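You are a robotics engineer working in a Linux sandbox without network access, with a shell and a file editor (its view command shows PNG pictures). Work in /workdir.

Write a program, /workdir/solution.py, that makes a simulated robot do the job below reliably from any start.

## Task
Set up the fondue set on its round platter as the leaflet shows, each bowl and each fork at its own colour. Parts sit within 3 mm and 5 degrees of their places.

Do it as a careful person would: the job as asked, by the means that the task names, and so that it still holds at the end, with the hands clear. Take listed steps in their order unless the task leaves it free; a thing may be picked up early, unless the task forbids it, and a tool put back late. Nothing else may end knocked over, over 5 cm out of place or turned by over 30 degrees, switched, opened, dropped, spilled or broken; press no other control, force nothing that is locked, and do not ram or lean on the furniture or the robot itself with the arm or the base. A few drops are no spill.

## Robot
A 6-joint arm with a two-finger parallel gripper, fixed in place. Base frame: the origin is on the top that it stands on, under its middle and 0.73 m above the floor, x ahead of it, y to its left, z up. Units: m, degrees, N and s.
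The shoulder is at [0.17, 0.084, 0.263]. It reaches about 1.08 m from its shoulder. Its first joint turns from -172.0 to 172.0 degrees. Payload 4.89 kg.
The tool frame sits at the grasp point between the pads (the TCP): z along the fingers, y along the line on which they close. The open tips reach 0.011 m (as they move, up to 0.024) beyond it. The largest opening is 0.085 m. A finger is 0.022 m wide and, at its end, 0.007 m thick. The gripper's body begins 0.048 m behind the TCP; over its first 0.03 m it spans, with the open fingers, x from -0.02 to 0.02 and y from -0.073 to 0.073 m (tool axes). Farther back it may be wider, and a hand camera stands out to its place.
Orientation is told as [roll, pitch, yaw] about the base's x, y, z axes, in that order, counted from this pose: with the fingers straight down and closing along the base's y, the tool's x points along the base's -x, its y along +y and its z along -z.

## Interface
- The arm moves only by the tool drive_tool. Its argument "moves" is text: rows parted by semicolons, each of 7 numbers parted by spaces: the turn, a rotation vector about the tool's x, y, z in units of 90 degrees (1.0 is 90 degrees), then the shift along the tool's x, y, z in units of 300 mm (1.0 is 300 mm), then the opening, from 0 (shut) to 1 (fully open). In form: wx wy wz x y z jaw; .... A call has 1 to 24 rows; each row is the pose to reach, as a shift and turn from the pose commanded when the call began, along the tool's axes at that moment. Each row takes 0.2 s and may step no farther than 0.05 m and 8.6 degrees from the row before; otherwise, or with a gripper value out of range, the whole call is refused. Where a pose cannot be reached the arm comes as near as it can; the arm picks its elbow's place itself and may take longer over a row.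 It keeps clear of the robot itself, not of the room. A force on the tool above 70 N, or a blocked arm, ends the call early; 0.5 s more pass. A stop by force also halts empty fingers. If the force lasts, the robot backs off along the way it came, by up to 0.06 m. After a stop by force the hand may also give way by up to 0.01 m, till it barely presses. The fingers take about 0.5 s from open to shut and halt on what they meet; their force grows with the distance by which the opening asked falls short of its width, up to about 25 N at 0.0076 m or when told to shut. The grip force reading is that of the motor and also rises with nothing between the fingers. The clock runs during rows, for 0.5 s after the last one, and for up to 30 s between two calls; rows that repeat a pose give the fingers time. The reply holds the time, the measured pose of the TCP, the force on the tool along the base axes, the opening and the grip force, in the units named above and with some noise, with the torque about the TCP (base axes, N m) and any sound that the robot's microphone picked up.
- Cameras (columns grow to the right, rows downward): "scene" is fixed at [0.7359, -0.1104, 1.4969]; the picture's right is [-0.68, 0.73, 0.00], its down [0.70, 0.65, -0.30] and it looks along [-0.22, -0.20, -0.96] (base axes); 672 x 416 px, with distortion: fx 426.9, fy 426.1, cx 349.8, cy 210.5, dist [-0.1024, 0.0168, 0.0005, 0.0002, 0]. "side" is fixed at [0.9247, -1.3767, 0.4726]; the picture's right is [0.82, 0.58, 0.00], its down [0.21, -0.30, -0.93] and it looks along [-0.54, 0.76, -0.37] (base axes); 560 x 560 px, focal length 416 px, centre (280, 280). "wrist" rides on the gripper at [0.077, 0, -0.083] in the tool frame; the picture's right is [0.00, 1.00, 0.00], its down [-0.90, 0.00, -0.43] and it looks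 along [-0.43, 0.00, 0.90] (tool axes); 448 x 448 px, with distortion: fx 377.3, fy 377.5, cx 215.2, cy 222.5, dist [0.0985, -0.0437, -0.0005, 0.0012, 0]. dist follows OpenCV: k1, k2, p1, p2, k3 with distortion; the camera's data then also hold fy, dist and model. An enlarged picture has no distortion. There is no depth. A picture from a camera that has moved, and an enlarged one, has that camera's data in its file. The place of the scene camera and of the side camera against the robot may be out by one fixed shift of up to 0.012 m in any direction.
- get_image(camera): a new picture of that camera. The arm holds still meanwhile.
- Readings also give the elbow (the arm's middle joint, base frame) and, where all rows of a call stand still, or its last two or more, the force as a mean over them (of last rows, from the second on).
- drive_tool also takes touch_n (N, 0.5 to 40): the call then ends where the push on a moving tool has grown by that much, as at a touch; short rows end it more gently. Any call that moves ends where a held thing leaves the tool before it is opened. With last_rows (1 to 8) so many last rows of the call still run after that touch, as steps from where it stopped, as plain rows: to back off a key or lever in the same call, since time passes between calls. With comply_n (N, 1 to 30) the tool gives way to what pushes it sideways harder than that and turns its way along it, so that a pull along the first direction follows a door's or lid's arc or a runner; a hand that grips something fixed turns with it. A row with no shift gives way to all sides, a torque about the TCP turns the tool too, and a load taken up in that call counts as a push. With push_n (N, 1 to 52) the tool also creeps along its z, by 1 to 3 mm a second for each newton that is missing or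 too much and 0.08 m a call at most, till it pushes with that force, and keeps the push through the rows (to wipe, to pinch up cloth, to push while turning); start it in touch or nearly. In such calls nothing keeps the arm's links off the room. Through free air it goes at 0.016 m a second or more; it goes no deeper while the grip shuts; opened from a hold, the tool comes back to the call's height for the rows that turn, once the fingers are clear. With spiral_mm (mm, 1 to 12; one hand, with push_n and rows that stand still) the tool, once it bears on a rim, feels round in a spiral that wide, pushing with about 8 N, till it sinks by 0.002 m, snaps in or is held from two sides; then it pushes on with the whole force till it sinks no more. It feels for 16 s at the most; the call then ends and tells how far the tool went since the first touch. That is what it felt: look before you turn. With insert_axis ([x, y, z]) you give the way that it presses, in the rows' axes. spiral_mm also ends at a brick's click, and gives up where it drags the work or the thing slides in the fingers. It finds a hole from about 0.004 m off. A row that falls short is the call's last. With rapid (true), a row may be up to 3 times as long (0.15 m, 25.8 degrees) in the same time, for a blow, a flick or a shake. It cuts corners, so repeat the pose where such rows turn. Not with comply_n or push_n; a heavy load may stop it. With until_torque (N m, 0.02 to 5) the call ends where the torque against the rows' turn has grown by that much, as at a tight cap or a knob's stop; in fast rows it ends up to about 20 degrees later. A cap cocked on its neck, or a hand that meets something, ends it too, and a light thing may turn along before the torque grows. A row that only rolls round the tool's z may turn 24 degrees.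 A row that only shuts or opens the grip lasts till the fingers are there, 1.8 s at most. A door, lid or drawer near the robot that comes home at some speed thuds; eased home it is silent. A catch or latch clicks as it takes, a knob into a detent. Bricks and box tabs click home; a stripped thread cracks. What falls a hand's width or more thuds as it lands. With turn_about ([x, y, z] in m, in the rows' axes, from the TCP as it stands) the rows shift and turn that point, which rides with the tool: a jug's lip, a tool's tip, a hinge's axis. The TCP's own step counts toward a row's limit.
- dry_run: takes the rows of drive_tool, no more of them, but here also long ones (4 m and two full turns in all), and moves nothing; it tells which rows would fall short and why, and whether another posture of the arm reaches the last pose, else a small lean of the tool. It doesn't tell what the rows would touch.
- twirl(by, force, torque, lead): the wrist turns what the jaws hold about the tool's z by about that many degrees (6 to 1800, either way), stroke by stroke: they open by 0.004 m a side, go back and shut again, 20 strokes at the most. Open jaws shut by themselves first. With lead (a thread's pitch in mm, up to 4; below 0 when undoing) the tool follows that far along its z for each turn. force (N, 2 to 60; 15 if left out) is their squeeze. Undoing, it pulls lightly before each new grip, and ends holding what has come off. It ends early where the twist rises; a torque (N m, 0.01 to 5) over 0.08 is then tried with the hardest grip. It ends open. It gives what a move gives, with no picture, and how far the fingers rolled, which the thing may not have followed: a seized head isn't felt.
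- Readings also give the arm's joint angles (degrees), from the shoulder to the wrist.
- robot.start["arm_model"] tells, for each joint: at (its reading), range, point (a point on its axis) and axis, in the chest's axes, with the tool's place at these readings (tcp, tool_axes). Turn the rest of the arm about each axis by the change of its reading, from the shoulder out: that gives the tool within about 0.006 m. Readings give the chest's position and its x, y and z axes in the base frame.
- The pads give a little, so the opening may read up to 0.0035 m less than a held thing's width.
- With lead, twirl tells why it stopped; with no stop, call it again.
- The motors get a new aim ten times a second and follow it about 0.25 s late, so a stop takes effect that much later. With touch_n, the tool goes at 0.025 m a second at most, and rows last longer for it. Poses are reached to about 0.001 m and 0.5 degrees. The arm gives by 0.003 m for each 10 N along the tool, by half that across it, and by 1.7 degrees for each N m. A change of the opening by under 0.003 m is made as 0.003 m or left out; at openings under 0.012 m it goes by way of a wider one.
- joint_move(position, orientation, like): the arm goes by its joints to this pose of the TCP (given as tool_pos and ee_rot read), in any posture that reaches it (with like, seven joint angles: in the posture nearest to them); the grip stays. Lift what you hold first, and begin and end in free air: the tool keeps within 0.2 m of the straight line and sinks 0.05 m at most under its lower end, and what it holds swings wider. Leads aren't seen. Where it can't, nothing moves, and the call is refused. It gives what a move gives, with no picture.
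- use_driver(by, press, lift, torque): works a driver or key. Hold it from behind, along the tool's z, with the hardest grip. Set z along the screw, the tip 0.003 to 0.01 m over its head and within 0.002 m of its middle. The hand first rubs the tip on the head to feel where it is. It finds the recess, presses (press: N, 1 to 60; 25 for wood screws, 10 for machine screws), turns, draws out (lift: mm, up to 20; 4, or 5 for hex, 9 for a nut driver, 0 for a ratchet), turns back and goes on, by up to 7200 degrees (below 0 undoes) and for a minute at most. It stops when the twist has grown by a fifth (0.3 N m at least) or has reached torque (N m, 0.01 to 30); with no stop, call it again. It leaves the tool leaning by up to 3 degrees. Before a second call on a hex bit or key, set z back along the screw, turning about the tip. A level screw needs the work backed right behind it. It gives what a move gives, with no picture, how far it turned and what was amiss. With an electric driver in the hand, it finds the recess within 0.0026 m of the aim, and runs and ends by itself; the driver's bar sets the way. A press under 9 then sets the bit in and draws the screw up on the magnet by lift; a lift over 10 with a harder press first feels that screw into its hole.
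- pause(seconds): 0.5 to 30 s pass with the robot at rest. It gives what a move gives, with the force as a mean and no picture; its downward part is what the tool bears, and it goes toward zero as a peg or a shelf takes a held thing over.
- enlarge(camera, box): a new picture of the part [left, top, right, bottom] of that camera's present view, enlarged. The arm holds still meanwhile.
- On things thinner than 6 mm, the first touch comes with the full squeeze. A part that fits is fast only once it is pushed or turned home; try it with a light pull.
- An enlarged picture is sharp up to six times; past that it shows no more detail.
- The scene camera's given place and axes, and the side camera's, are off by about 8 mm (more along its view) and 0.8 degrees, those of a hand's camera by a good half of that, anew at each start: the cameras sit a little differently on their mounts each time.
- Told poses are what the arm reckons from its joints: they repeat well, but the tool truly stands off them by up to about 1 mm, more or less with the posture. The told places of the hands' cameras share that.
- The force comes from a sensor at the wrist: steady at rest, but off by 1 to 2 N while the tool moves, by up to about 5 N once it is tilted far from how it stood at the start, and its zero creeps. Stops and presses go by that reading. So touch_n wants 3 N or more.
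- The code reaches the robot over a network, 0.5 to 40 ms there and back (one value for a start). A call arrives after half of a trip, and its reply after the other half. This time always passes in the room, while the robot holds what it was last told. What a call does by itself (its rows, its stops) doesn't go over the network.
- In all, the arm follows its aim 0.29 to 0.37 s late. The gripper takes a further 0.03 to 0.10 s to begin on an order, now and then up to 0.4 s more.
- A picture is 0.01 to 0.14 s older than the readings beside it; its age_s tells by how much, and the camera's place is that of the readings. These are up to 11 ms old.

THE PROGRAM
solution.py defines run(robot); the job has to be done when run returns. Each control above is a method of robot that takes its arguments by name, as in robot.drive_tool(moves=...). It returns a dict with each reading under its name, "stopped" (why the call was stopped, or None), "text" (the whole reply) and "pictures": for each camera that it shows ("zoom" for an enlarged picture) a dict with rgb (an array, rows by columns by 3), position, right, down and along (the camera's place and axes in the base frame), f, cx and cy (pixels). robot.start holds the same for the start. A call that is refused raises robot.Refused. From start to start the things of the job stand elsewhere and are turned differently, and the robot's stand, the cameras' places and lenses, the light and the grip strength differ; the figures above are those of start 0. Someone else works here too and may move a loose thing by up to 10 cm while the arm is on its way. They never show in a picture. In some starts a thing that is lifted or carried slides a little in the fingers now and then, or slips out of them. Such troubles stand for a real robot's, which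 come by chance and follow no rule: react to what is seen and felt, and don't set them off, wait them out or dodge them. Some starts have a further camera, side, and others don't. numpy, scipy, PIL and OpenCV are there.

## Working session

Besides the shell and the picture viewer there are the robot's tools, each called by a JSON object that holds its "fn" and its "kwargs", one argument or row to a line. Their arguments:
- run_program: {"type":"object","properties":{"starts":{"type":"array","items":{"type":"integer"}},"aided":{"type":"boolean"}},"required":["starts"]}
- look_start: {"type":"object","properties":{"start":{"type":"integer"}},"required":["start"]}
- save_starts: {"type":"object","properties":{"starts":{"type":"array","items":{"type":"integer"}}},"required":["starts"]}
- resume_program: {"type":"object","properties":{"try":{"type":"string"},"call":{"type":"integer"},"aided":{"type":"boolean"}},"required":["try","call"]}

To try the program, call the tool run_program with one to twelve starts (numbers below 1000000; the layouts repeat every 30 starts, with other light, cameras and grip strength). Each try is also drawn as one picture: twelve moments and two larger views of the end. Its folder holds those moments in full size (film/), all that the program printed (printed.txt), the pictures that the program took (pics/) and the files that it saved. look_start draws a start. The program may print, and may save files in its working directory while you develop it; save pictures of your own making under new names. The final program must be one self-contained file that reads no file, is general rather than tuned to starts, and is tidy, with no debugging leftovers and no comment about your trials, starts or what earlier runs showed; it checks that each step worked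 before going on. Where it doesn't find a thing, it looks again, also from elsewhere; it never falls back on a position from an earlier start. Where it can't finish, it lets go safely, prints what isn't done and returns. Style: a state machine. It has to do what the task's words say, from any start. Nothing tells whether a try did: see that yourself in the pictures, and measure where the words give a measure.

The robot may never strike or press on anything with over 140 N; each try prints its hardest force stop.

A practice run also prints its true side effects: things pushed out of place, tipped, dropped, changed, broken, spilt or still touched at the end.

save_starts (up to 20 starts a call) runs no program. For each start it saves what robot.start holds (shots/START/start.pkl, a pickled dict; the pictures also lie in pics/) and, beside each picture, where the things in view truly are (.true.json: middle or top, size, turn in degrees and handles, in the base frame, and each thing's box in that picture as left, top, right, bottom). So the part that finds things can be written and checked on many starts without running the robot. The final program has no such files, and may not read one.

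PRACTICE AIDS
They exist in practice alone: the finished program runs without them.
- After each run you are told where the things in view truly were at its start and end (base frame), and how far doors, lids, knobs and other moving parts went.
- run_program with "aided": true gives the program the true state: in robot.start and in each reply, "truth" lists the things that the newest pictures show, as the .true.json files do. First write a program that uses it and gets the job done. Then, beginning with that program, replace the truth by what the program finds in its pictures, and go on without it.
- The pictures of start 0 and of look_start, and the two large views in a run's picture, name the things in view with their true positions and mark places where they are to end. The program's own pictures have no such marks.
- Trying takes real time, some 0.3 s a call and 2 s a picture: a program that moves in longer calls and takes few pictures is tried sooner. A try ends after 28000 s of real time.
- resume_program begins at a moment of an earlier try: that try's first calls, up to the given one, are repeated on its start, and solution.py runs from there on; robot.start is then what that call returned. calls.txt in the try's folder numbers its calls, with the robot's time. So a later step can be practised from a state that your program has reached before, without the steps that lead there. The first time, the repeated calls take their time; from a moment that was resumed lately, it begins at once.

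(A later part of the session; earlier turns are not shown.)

```bash
cd /workdir; wc -l src/*.py; ls; ls dev
```

```text
  107 src/a_geometry.py
  107 src/b_parts.py
  252 src/c_arm.py
   73 src/d_grasp.py
  158 src/e_shapes.py
  265 src/f_vision.py
  309 src/g_scene.py
  615 src/h_task.py
 1886 total
__pycache__
dev
pics
runs
shots
solution.py
src
start0
tmp
trace.txt
build.py
bundle.py
data.py
exp_fork.py
explib.py
fit.py
forkeval.py
forkset.py
m_plat.py
mont.py
phys.py
prof.py
resume.py
spy.py
sub.py
summ.py
trace.py
```

```bash
cd /workdir; cat src/h_task.py
```

```text
# ------------------------------------------------------------------ moving among the things and looking at them

class Worker:
    """The arm and its camera, with what they know of the table and of the part in the hand."""

    def __init__(self, robot):
        self.robot, self.arm, self.scene = robot, Arm(robot), Scene()
        self.camera = Camera(inverse(self.arm.pose) @ told_pose(robot.start["pictures"]["wrist"]))
        self.part = None
        self.in_hand = None
        self.held_gap = 0.0

    def picture(self):
        view = View(self.robot.get_image(camera="wrist")["pictures"]["wrist"], self.arm.gap, self.camera)
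        if self.in_hand is not None:
            self.part.pose = view.tool @ self.in_hand
        return view

    def close_up(self, view, point):
        middle = np.clip(view.project(point), 40, np.array(view.rgb.shape[1::-1]) - 40).astype(int)
        box = [int(value) for value in (*(middle - 40), *(middle + 40))]
        return View(self.robot.enlarge(camera="wrist", box=box)["pictures"]["zoom"], self.arm.gap, self.camera)

    @property
    def load(self):
        return None if self.in_hand is None else (self.part.kind, self.in_hand)

    def space(self):
        return self.scene.space(self.part) if self.load else self.scene.space()

    def way_to(self, pose):
        return find_way(self.space(), self.arm.aim, pose, self.arm.gap, self.load)

    def travel(self, pose):
        way = self.way_to(pose)
        if way is None:
            raise Setback("there is no free way")
        self.arm.move(*way)

    def way_to_viewpoint(self, target, distance, yaw, pitch):
        """The way to a new place as near the wished viewpoint as there is room, or None.

        With a part in the hand, the pitch is kept and the camera looks over the part.
        """
        def cost(change):
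            return abs(change[0]) / 40 + abs(change[1]) / 20 + abs(change[2] - 1) / 0.15

        arm, space = self.arm, self.space()
        leans, above = ([0], 0.3) if self.load else (range(-45, 31, 15), 0.0)
        changes = sorted(itertools.product(range(-180, 180, 20), leans, (1, 0.85, 1.15, 0.7, 1.4)), key=cost)
        poses = (self.camera.viewpoint(target, distance * factor, yaw + turn, pitch + lean, above)
                 for turn, lean, factor in changes)
        poses = (pose for pose in poses
                 if norm((pose - arm.aim)[:3, 3]) > 0.03 and space.room([pose], arm.gap, self.load) > 0.016)
        return next(filter(None, map(self.way_to, itertools.islice(poses, 4))), None)

    def look(self, target, distance, yaws, pitch=25):
        """Pictures of the target, one for each yaw that there is room for."""
        views = []
        for yaw in yaws:
            if way := self.way_to_viewpoint(target, distance, yaw, pitch):
                self.arm.move(*way)
                views.append(self.picture())
        if not views:
            raise Setback("there is no place to look from")
        return views

    def look_from_two_sides(self, thing, distance):
        return self.look(thing.middle, distance, azimuth(thing.position) + np.array([-45, 20]), 10)

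    def confirm(self, thing, views):
        if not self.scene.follow(thing, views):
            thing.in_doubt = True
            raise Setback(f"the {thing.name} is not where it was seen")

    def watch(self, part, views):
        """Takes one more picture of the part; the pictures since it last moved place a large part together."""
        before = part.middle
        views = [*views, self.picture()]
        self.confirm(part, views[-1:])
        if part.kind not in LARGE or norm(part.middle - before) > 0.006:
            return views[-1:]
        self.confirm(part, views)
        return views

    def is_holding(self):
        return self.in_hand is not None and abs(self.arm.gap - self.held_gap) < 0.004

    def measure_hold(self, view):
        if self.part.kind == "fork":
            return self.scene.fork_in_hand(self.part, view, self.close_up(view, apply(self.part.pose, 0.012 * UP)))
        return self.scene.in_hand(self.part, view)

    def check_hold(self, needed=0.25):
        """Measures how the part sits in the fingers now; returns the picture taken for it."""
        part = self.part
        if not self.is_holding():
            raise Setback(f"the {part.name} has left the fingers")
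        view = self.picture()
        pose, rating = self.measure_hold(view)
        if rating < max(needed, 0.45):
            part.pose = self.scene.search_hand(part, view)
            other, other_rating = self.measure_hold(view)
            pose, rating = (other, other_rating) if other_rating > rating + 0.08 else (pose, rating)
        if rating < needed:
            raise Setback(f"the {part.name} does not show in the fingers as expected")
        part.pose, self.in_hand = pose, inverse(view.tool) @ pose
        return [view]

    def rise(self, height):
        pose = shifted(self.arm.aim, height * UP)
        if posture(pose) is not None:
            self.arm.move(pose, step=height / 3)

    def withdraw(self):
        """Draws the hand back from whatever it is at."""
        self.rise(0.012)
        space = self.scene.space(self.part)
        ends = [backed_off(self.arm.aim, 0.06), shifted(self.arm.aim, 0.06 * UP), self.arm.aim]
        self.arm.move(max(ends, key=lambda pose: min(space.room([pose], self.arm.gap), 0.01)), step=0.02)


# ------------------------------------------------------------------ the job

# The shoulder swings through the place of the forks. Their rack has to be drawn at least so far ahead
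# for the arm to work at the platter, to reach out to the large parts, and to stretch out fully.
RACK_STOPS = (0.295, 0.38, 0.41)
HOOK_LEAN = 65.0
MOST_TRIES, MOST_SETBACKS = 7, 40

State = enum.Enum("State", "FIND_RACK FIND_PLATTER CALIBRATE SURVEY CHOOSE PULL_RACK APPROACH GRASP LIFT CARRY "
                           "LOWER INSERT RELEASE CHECK TURN_POT RECOVER RETURN_RACK FINISH DONE")


class Job(Worker):
    """The state machine: each state is the method of its name and returns the next state."""

    def __init__(self, robot):
        super().__init__(robot)
        self.rack_views, self.platter_views, self.part_views = [], [], []
        self.grip = self.turn = self.spot = self.origin = None
        self.rack_goal, self.pulled = RACK_STOPS[0], 0.0
        self.setbacks = self.setbacks_in_hold = 0
        self.inspected = self.given_up = False

    def run(self):
        state = State.FIND_RACK
        while state is not State.DONE:
            state = self.step(state)

    def step(self, state):
        try:
            return getattr(self, state.name.lower())()
        except (Setback, self.robot.Refused) as setback:
            print(f"{state.name}: {setback}")
            self.setbacks += 1
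            self.given_up |= self.setbacks > MOST_SETBACKS
            return State.RECOVER if self.setbacks <= MOST_SETBACKS + 4 else State.FINISH

    def give_up(self, reason):
        print(f"Giving up: {reason}")
        self.given_up, self.setbacks = True, max(self.setbacks, MOST_SETBACKS)
        return State.RETURN_RACK

    @property
    def tray(self):
        return apply(self.scene.rack.pose, (0.13, 0, 0))

    @property
    def goal(self):
        return self.scene.goal(self.part) if self.spot is None else self.spot

    def setting_pose(self):
        """The tool pose that puts the part, as last seen in the fingers, on its goal."""
        return self.goal @ spun(self.turn) @ inverse(self.part.pose) @ self.arm.aim

    def errors(self, part):
        """How far the part is from its place: sideways, in height, in lean and in turn."""
        goal = self.scene.goal(part)
        offset = part.middle - middle_of(part.kind, goal)
        turn = wrap(yaw_of(part.pose) - yaw_of(goal), SYMMETRY[part.kind]) if part.kind in ("stand", "pot") else 0.0
        return np.array([norm(offset[:2]), abs(offset[2]), tilt_of(part.pose), abs(turn)])

    def sits_well(self, part, leeway):
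        """Whether the part is in its place; leeway goes from 0 (strict) to 1 (only just)."""
        if part.kind == "fork":
            strict, loose = [0.005, 0.005, 2.5, 1], [0.008, 0.005, 4.5, 1]
        else:
            strict, loose = [0.002, 0.003, 3.0, 1.2], [0.003, 0.0035, 4.5, 3.0]
        return (self.errors(part) < np.add(strict, min(leeway, 1) * np.subtract(loose, strict))).all()

    # -------------------------------------------------------------- getting to know the table

    def find_rack(self):
        scene = self.scene
        self.arm.shift(max(0.35 - self.arm.aim[2, 3], 0) * UP, step=0.04)
        for target in np.array([(0.36, -0.12, 0), (0.36, 0.15, 0), (0.55, -0.1, 0), (0.42, -0.25, 0), (0.2, 0.35, 0)]):
            views = self.look(target, 0.6, [0])
            if scene.search(scene.rack, views, target, 0.3, LIKELY):
                scene.search_rack(views)
                views += self.look(self.tray, 0.48, [-40, 10])
                if scene.follow(scene.rack, views[1:], (0.012,)) or scene.follow(scene.rack, views[-1:], (0.012,)):
                    self.rack_views = views
                    return State.FIND_PLATTER
        scene.rack.pose = None
        return self.give_up("the forks' rack was not found")

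    def find_platter(self):
        for bearing, yaw in ((-95, -70), (-95, -20), (-60, -40), (95, 60), (0, 0), (-115, -70)):
            target = self.tray + polar(0.33, bearing)
            self.platter_views = self.look(target, 0.6, [yaw], 5)
            if self.scene.search(self.scene.platter, self.platter_views, target, 0.3):
                return State.CALIBRATE
        return self.give_up("the platter was not found")

    def calibrate(self):
        scene, views = self.scene, self.platter_views
        for distance, yaw, pitch in ((0.45, -90, 0), (0.35, -150, -10), (0.33, -30, 25), (0.3, 10, 45), (0.5, 180, -5)):
            views += self.look(scene.platter.position + 0.05 * UP, distance, [yaw], pitch)
        scene.calibrate(self.camera, views)
        if min(scene.rate(scene.platter, scene.platter.pose, [view])[0] for view in views[1:]) < SURE:
            self.camera.error, scene.platter.pose = np.zeros(6), None
            raise Setback("the pictures of the platter do not agree")
        for bearing in (180, -130, 130):
            if scene.search_leaflet(views):
                break
            views += self.look(scene.platter.position + polar(0.15, bearing), 0.55, [bearing], 0)
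        for view in self.rack_views:
            view.maps.clear()
        scene.follow(scene.rack, self.rack_views, (0.012,))
        scene.search_rack(self.rack_views)
        self.search_parts(self.rack_views[1:], self.tray, 0.25)
        return State.SURVEY

    def search_parts(self, views, centre, span):
        """Looks in the pictures for everything that is in doubt, the plainly coloured things first."""
        scene = self.scene
        for thing in sorted(scene.things, key=lambda thing: thing.name in ("burner", "white bowl")):
            if not thing.in_doubt:
                continue
            if thing.pose is None:
                scene.search(thing, views, centre, span)
            elif scene.is_in_sight(thing, views) and scene.follow(thing, views, (0.005, 0.012)):
                thing.placed &= self.bears_a_part(thing) or self.sits_well(thing, 1)
            elif thing.looks and norm((thing.position - centre)[:2]) < span + 0.1 * thing.looks:
                thing.placed &= not scene.search(thing, views, centre, span)

    def bears_a_part(self, thing):
        above = dict(burner="top", top="stand", stand="pot", pot="ring").get(thing.kind)
        return thing not in self.scene.parts or any(part.placed for part in self.scene.of_kind(above))

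    def survey(self):
        """Looks for the first thing in doubt: where it was, then farther around, then all over the table."""
        scene = self.scene
        thing = next((thing for thing in scene.things if thing.in_doubt), None)
        if thing is None:
            return State.CHOOSE
        middle = scene.platter.position
        beyond = azimuth(middle - self.tray)
        places = [(place, 0.5, 0.27) for place in (
            middle + polar(0.35, beyond + 10), self.tray, middle + polar(0.35, beyond + 45),
            middle + polar(0.35, beyond - 25), middle, middle + polar(0.25, beyond + 100), self.tray,
            middle + polar(0.45, beyond + 10))]
        if thing.pose is not None:
            last = self.tray if thing is scene.rack else thing.position * [1, 1, 0]
            size = 0.45 if thing.kind in ("platter", "rack", "pot", "fork") else 0.33
            places = [(last + thing.middle[2] * UP, size, 0.13), (last, 0.45, 0.2)] + places
        if thing.placed and thing.looks >= 2:
            thing.in_doubt = False
            return State.SURVEY
        if thing.looks >= len(places):
            return self.give_up(f"the {thing.name} was not found")
        target, distance, span = places[thing.looks]
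        yaw = azimuth(target) + (-10, 50, -70)[thing.looks % 3]
        for other in scene.things:
            other.looks += other is thing or other.pose is None
        self.search_parts(self.look(target, distance, [yaw - 30, yaw + 30], 15), target, span)
        return State.SURVEY

    def doubt(self, point, distance):
        for thing in self.scene.known():
            is_held = thing is self.part and self.in_hand is not None
            if norm((thing.position - point)[:2]) < distance and not is_held and not (
                    thing.kind == "fork" and thing is not self.part and not thing.placed) and not (
                    thing.placed and self.bears_a_part(thing)):
                thing.in_doubt = True

    # -------------------------------------------------------------- deciding what comes next

    def choose(self):
        scene = self.scene
        self.part = self.spot = self.grip = None
        due = next((left for step in scene.steps if (left := [part for part in step if not part.placed])), None)
        if due is None:
            if self.inspected:
                return State.RETURN_RACK
            self.inspected = True
            self.doubt(scene.platter.position, 0.15)
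            return State.SURVEY
        if max(part.tries for part in due) >= MOST_TRIES:
            return self.give_up(f"the {due[0].kind} could not be set in its place")
        if due[0].kind in (*LARGE, "fork"):
            self.rack_goal = max(self.rack_goal, RACK_STOPS[1])
        if self.pull_needed() > 0.008:
            if not self.strays():
                return State.PULL_RACK
            if self.pick(self.strays(), to_park=True):
                return State.APPROACH
        elif self.pick(due) or self.pick(self.neighbours(due), to_park=True):
            return State.APPROACH
        elif self.rack_goal < RACK_STOPS[-1]:
            self.rack_goal = RACK_STOPS[RACK_STOPS.index(self.rack_goal) + 1]
            return State.CHOOSE
        self.part = due[0]
        self.part.tries += 1
        raise Setback(f"there is no room to take hold of the {self.part.name} or what is in its way")

    def pick(self, parts, to_park=False):
        """Settles on the part that is best to take hold of, and on a spot if it is only to be put aside."""
        scene, best = self.scene, -np.inf
        for part in parts:
            for spot in scene.free_spots(part, self.platter_views)[:25] if to_park else [None]:
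                goal = scene.goal(part) if spot is None else spot
                score, grip = choose_grip(scene.space(part), part, goal, self.arm.aim)
                if score - part.tries > best:
                    best, self.part, self.spot = score - part.tries, part, spot
                if grip is not None:
                    break
        if self.part is not None and not to_park:
            self.part.tries += 1
        return self.part is not None

    def pull_needed(self):
        return self.rack_goal - self.scene.rack.position[0]

    def neighbours(self, parts):
        return [other for other in self.scene.parts if not other.placed and other.kind != "fork" and any(
            other is not part and norm((other.position - part.position)[:2]) < EXTENT[part.kind] + 0.05
            for part in parts)]

    def strays(self):
        """The parts that the tray would shove along rather than carry."""
        back, found = inverse(self.scene.rack.pose), []
        for part in self.scene.known(self.scene.platter, *self.scene.borne_by(self.scene.rack), self.scene.rack):
            x, y, _ = apply(back, part.position)
            radius = SOLIDS[part.kind][0][2]
            if not part.placed and 0 < x < TRAY[1] + self.pull_needed() + radius + 0.01 and abs(y) < TRAY[3] + radius:
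                found.append(part)
        return found

    # -------------------------------------------------------------- making room for the shoulder

    def at_rack(self, ahead, height):
        return self.scene.rack.pose @ hand_pose((ahead, 0, height), 0, HOOK_LEAN)

    def pull_rack(self):
        """Hooks the finger tips over the rack, between the forks, and draws it ahead with its tray."""
        arm, rack = self.arm, self.scene.rack
        self.travel(self.at_rack(0.10, 0.14))
        arm.set_opening(0.052)
        self.confirm(rack, [self.picture()])
        arm.move(self.at_rack(0.05, 0.094), rest=0)
        if arm.feel(self.at_rack(-0.014, 0.094), 6, 0.005):
            raise Setback("the fingers met something above the rack")
        if not arm.feel(self.at_rack(-0.014, 0.07)) or abs(arm.aim[2, 3] - 0.081) > 0.006:
            raise Setback("the fingers did not come down on the rack")
        distance, ahead = self.pull_needed() + 0.003, rack.pose[:3, 0]
        arm.shift((distance + 0.008) * ahead, step=0.004)
        self.pulled += distance
        self.scene.put(rack, shifted(rack.pose, distance * ahead))
        arm.shift(0.012 * UP, step=0.01)
        arm.shift(0.09 * ahead + 0.02 * UP)
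        self.doubt(self.tray, 0.22)
        return State.SURVEY

    def return_rack(self):
        """Pushes the rack and its tray back to where they stood."""
        arm, rack = self.arm, self.scene.rack
        self.part = self.grip = None
        if self.pulled < 0.015:
            return State.FINISH
        views = self.look(self.tray, 0.4, [0])
        if not (self.scene.follow(rack, views) or self.scene.search(rack, views, rack.position, 0.15, LIKELY)):
            raise Setback("the rack does not show")
        before, back = rack.position.copy(), -rack.pose[:3, 0]
        self.travel(self.at_rack(0.09, 0.10))
        arm.set_opening(0.07)
        arm.move(self.at_rack(0.055, 0.05), step=0.02, rest=0)
        arm.feel(self.at_rack(0.02, 0.05))
        start = arm.aim[:3, 3]
        arm.feel(shifted(arm.aim, (self.pulled + 0.002) * back), 20, 0.005)
        self.scene.put(rack, shifted(rack.pose, arm.aim[:3, 3] - start))
        arm.shift(-0.05 * back + 0.03 * UP)
        self.scene.follow(rack, self.look(self.tray, 0.4, [0]), (0.012,))
        self.pulled -= (rack.position - before) @ back
        if self.pulled > 0.03:
            raise Setback("the rack did not go all the way back")
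        return State.FINISH

    # -------------------------------------------------------------- setting one part

    def approach(self):
        part, scene = self.part, self.scene
        opening, views = GRIPS[part.kind][1], []
        if part.kind in LARGE:
            views = self.look_from_two_sides(part, 0.36)
            self.confirm(part, views)
        for _ in range(3):
            self.grip = choose_grip(scene.space(part), part, self.goal, self.arm.aim)[1]
            if self.grip is None:
                raise Setback(f"there is no room to take hold of the {part.name}")
            planned = part.pose @ self.grip
            self.travel(backed_off(planned, APPROACH))
            self.arm.set_opening(opening)
            views = self.part_views = self.watch(part, views)
            pose = part.pose @ self.grip
            if norm((pose - planned)[:3, 3]) < 0.008 and room_to_work(scene.space(part), pose, opening, 0.07) > -0.001:
                return State.GRASP
        raise Setback(f"the {part.name} keeps showing somewhere else")

    def grasp(self):
        part, arm = self.part, self.arm
        pose = part.pose @ self.grip
        arm.move(backed_off(pose, 0.04), step=0.02, rest=0)
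        if arm.feel(pose, 5, 0.005):
            raise Setback(f"the fingers met something on their way to the {part.name}")
        view = self.picture() if part.kind == "fork" else self.watch(part, self.part_views)[-1]
        if norm((part.pose @ self.grip - pose)[:3, 3]) > 0.004:
            raise Setback(f"the {part.name} is not between the fingers")
        arm.set_opening(0)
        if abs(arm.gap - GRIPS[part.kind][0]) > 0.0045:
            raise Setback(f"the fingers did not shut on the {part.name} as they should")
        self.origin, self.held_gap, self.setbacks_in_hold = part.pose, arm.gap, 0
        self.in_hand, part.placed = inverse(view.tool) @ part.pose, False
        return State.LIFT

    def lift(self):
        self.arm.shift((0.075 if self.part.kind == "fork" else 0.045) * UP, step=0.015)
        self.check_hold()
        return State.CARRY

    def has_platter_stayed(self, views):
        """Follows the platter, unless the held part hides it."""
        scene = self.scene
        return not scene.is_in_sight(scene.platter, views) or scene.follow(scene.platter, views, (0.0025, 0.008))

    def look_back_at_platter(self):
        """Finds the platter from a place where the held part does not hide it; tells whether it has stayed."""
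        scene, before, across = self.scene, self.scene.platter.position, self.arm.aim[:3, 0]
        views = self.look(before + 0.05 * UP, 0.45, [azimuth(-across)], np.degrees(np.arcsin(across[2])))
        if not (scene.follow(scene.platter, views) or scene.search(scene.platter, views, before, 0.13, LIKELY)):
            raise Setback("the platter does not show")
        return norm(scene.platter.position - before) < 0.005

    def carry(self):
        part, scene, has_stayed = self.part, self.scene, False
        self.check_hold()
        for _ in range(4):
            self.turn = choose_release(scene.space(part), part.kind, self.in_hand, self.goal, self.arm.aim)[1]
            if self.turn is None and self.spot is None:
                self.spot = self.origin
                return State.CARRY
            self.turn = self.turn or 0
            self.travel(shifted(self.setting_pose(), 0.08 * UP))
            views = self.check_hold()
            if self.spot is not None or (
                    (has_stayed or scene.is_in_sight(scene.platter, views)) and self.has_platter_stayed(views)):
                return State.INSERT if part.kind == "fork" else State.LOWER
            has_stayed = self.look_back_at_platter()
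        raise Setback("the platter keeps showing somewhere else")

    def line_up(self, height):
        """Brings the held part to the height over its goal; tells whether the goal has stayed where it was."""
        for _ in range(4):
            self.arm.move(shifted(self.setting_pose(), height * UP), step=0.02)
            is_fork_at_tube = self.part.kind == "fork" and self.spot is None
            views = self.check_hold(SURE) if is_fork_at_tube else self.check_hold()
            if self.spot is None and not self.has_platter_stayed(views):
                return False
            if norm(shifted(self.setting_pose(), height * UP)[:3, 3] - self.arm.aim[:3, 3]) < 0.003:
                break
        return True

    def lower(self):
        arm, part = self.arm, self.part
        for allowed in (0.003, 0.009, 0.009):
            if not self.line_up(0.016):
                arm.shift(0.06 * UP)
                return State.CARRY
            target = self.setting_pose()
            arm.move(shifted(target, 0.013 * UP), rest=1)
            touched = arm.feel(shifted(target, -0.012 * UP))
            views = self.check_hold()
            if self.spot is not None and touched:
                return State.RELEASE
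            stayed = self.has_platter_stayed(views)
            sideways, high = self.errors(part)[:2]
            if touched and stayed and sideways < 0.004 and high < allowed:
                return State.RELEASE
            arm.shift(0.016 * UP, step=0.008)
            self.check_hold()
        raise Setback(f"the {part.name} does not go down into its place")

    def insert(self):
        """Feeds the fork into its tube and stands it against the wall, where it stays upright."""
        arm = self.arm
        for aside in (0, 0, 0.0015, -0.0015):
            if not self.line_up(0.067):
                arm.shift(0.04 * UP)
                return State.CARRY
            flat_side = (self.goal @ spun(self.turn))[:3, 1]
            target = shifted(self.setting_pose(), aside * flat_side)
            arm.move(shifted(target, 0.066 * UP), rest=1)
            if not arm.feel(shifted(target, 0.004 * UP)) or arm.aim[2, 3] < target[2, 3] + 0.008:
                arm.shift(0.0042 * flat_side * (self.spot is None), step=0.002)
                if arm.feel(shifted(arm.aim, -0.012 * UP), step=0.0015):
                    self.part.pose = self.goal @ spun(self.turn)
                    return State.RELEASE
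            arm.shift((target[2, 3] + 0.067 - arm.aim[2, 3]) * UP, step=0.01)
            self.check_hold()
        raise Setback(f"the {self.part.name} does not go into its tube")

    def release(self):
        self.arm.set_opening(GRIPS[self.part.kind][1])
        self.in_hand = None
        self.arm.move(backed_off(self.arm.aim, APPROACH), step=0.02)
        return State.CHECK

    def check(self):
        """Looks at the part from where the hand is, and from two more places unless all is plainly well."""
        part, scene = self.part, self.scene
        set_at = part.pose if self.spot is not None else self.goal @ spun(self.turn)
        part.pose, views = set_at, [] if part.kind in LARGE else [self.picture()]
        if not (views and scene.follow(part, views) and (
                self.spot is not None or scene.follow(scene.platter, views) and self.sits_well(part, 0))):
            part.pose = set_at
            views += self.look_from_two_sides(part, 0.3)
            if self.spot is None:
                self.confirm(scene.platter, views)
            self.confirm(part, views)
        if self.given_up:
            return State.RETURN_RACK
        if self.spot is None:
            part.placed = self.sits_well(part, (part.tries - 1) / 3)
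            if part.kind == "pot" and not part.placed and (self.errors(part) < [0.002, 0.003, 3, 8]).all():
                return State.TURN_POT
        return State.CHOOSE

    def turn_pot(self):
        """Shuts the fingers about the place where the handle should be, which turns the pot on its stand."""
        arm, opening = self.arm, 0.066
        self.part.tries += 1
        grip = hand_pose(apply(POT_HANDLE, 0.06 * UP) + 0.012 * UP, 180)
        self.travel(backed_off(self.goal @ grip, APPROACH))
        arm.set_opening(opening)
        self.confirm(self.scene.platter, [self.picture()])
        if arm.feel(self.goal @ grip, 5, 0.005):
            raise Setback("the fingers met something on their way to the pot's handle")
        arm.set_opening(0.021)
        arm.set_opening(opening)
        arm.move(backed_off(arm.aim, APPROACH), step=0.02)
        return State.CHECK

    # -------------------------------------------------------------- after a setback, and at the end

    def recover(self):
        """Gets the hand clear, then goes on with what it still holds or looks at the things again."""
        arm, part, scene = self.arm, self.part, self.scene
        arm.move()
        if self.is_holding():
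            self.setbacks_in_hold += 1
            if self.setbacks_in_hold < 6 and self.setbacks < MOST_SETBACKS + 2:
                if self.setbacks_in_hold >= (3 if part.kind == "fork" else 2) or self.given_up:
                    self.spot = self.origin
                    part.failed_grips.append((self.origin @ self.grip)[:3, :3])
                self.rise(0.03)
                return State.CARRY
            arm.feel(shifted(arm.aim, -arm.aim[2, 3] * UP))
        if self.in_hand is not None:
            below = middle_of(part.kind, arm.pose @ self.in_hand) * [1, 1, 0]
            part.pose = spun(yaw_of(arm.pose @ self.in_hand), below + scene.level_under(below) * UP)
            self.in_hand = None
        elif self.grip is not None:
            part.failed_grips.append((part.pose @ self.grip)[:3, :3])
        self.grip = None
        if part:
            part.in_doubt = True
            arm.set_opening(GRIPS[part.kind][1])
        self.withdraw()
        if scene.rack.pose is None or not self.rack_views:
            return State.FINISH if self.given_up else State.FIND_RACK
        if scene.platter.pose is None or len(self.platter_views) < 6:
            return State.FINISH if self.given_up else State.FIND_PLATTER
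        self.doubt(arm.aim[:3, 3], 0.2)
        return State.RETURN_RACK if self.given_up else State.SURVEY

    def finish(self):
        try:
            if self.in_hand is not None:
                self.arm.feel(shifted(self.arm.aim, -self.arm.aim[2, 3] * UP))
                self.arm.set_opening(GRIPS[self.part.kind][1])
            self.withdraw()
        except (Setback, self.robot.Refused) as setback:
            print(f"The hand could not be drawn back: {setback}")
        undone = [f"the {part.name} is not in its place" for part in self.scene.parts if not part.placed]
        if self.pulled > 0.03:
            undone.append("the forks' rack is not back where it stood")
        print("Not done: " + "; ".join(undone) if undone else "The fondue set is set up.")
        return State.DONE


def run(robot):
    Job(robot).run()
```

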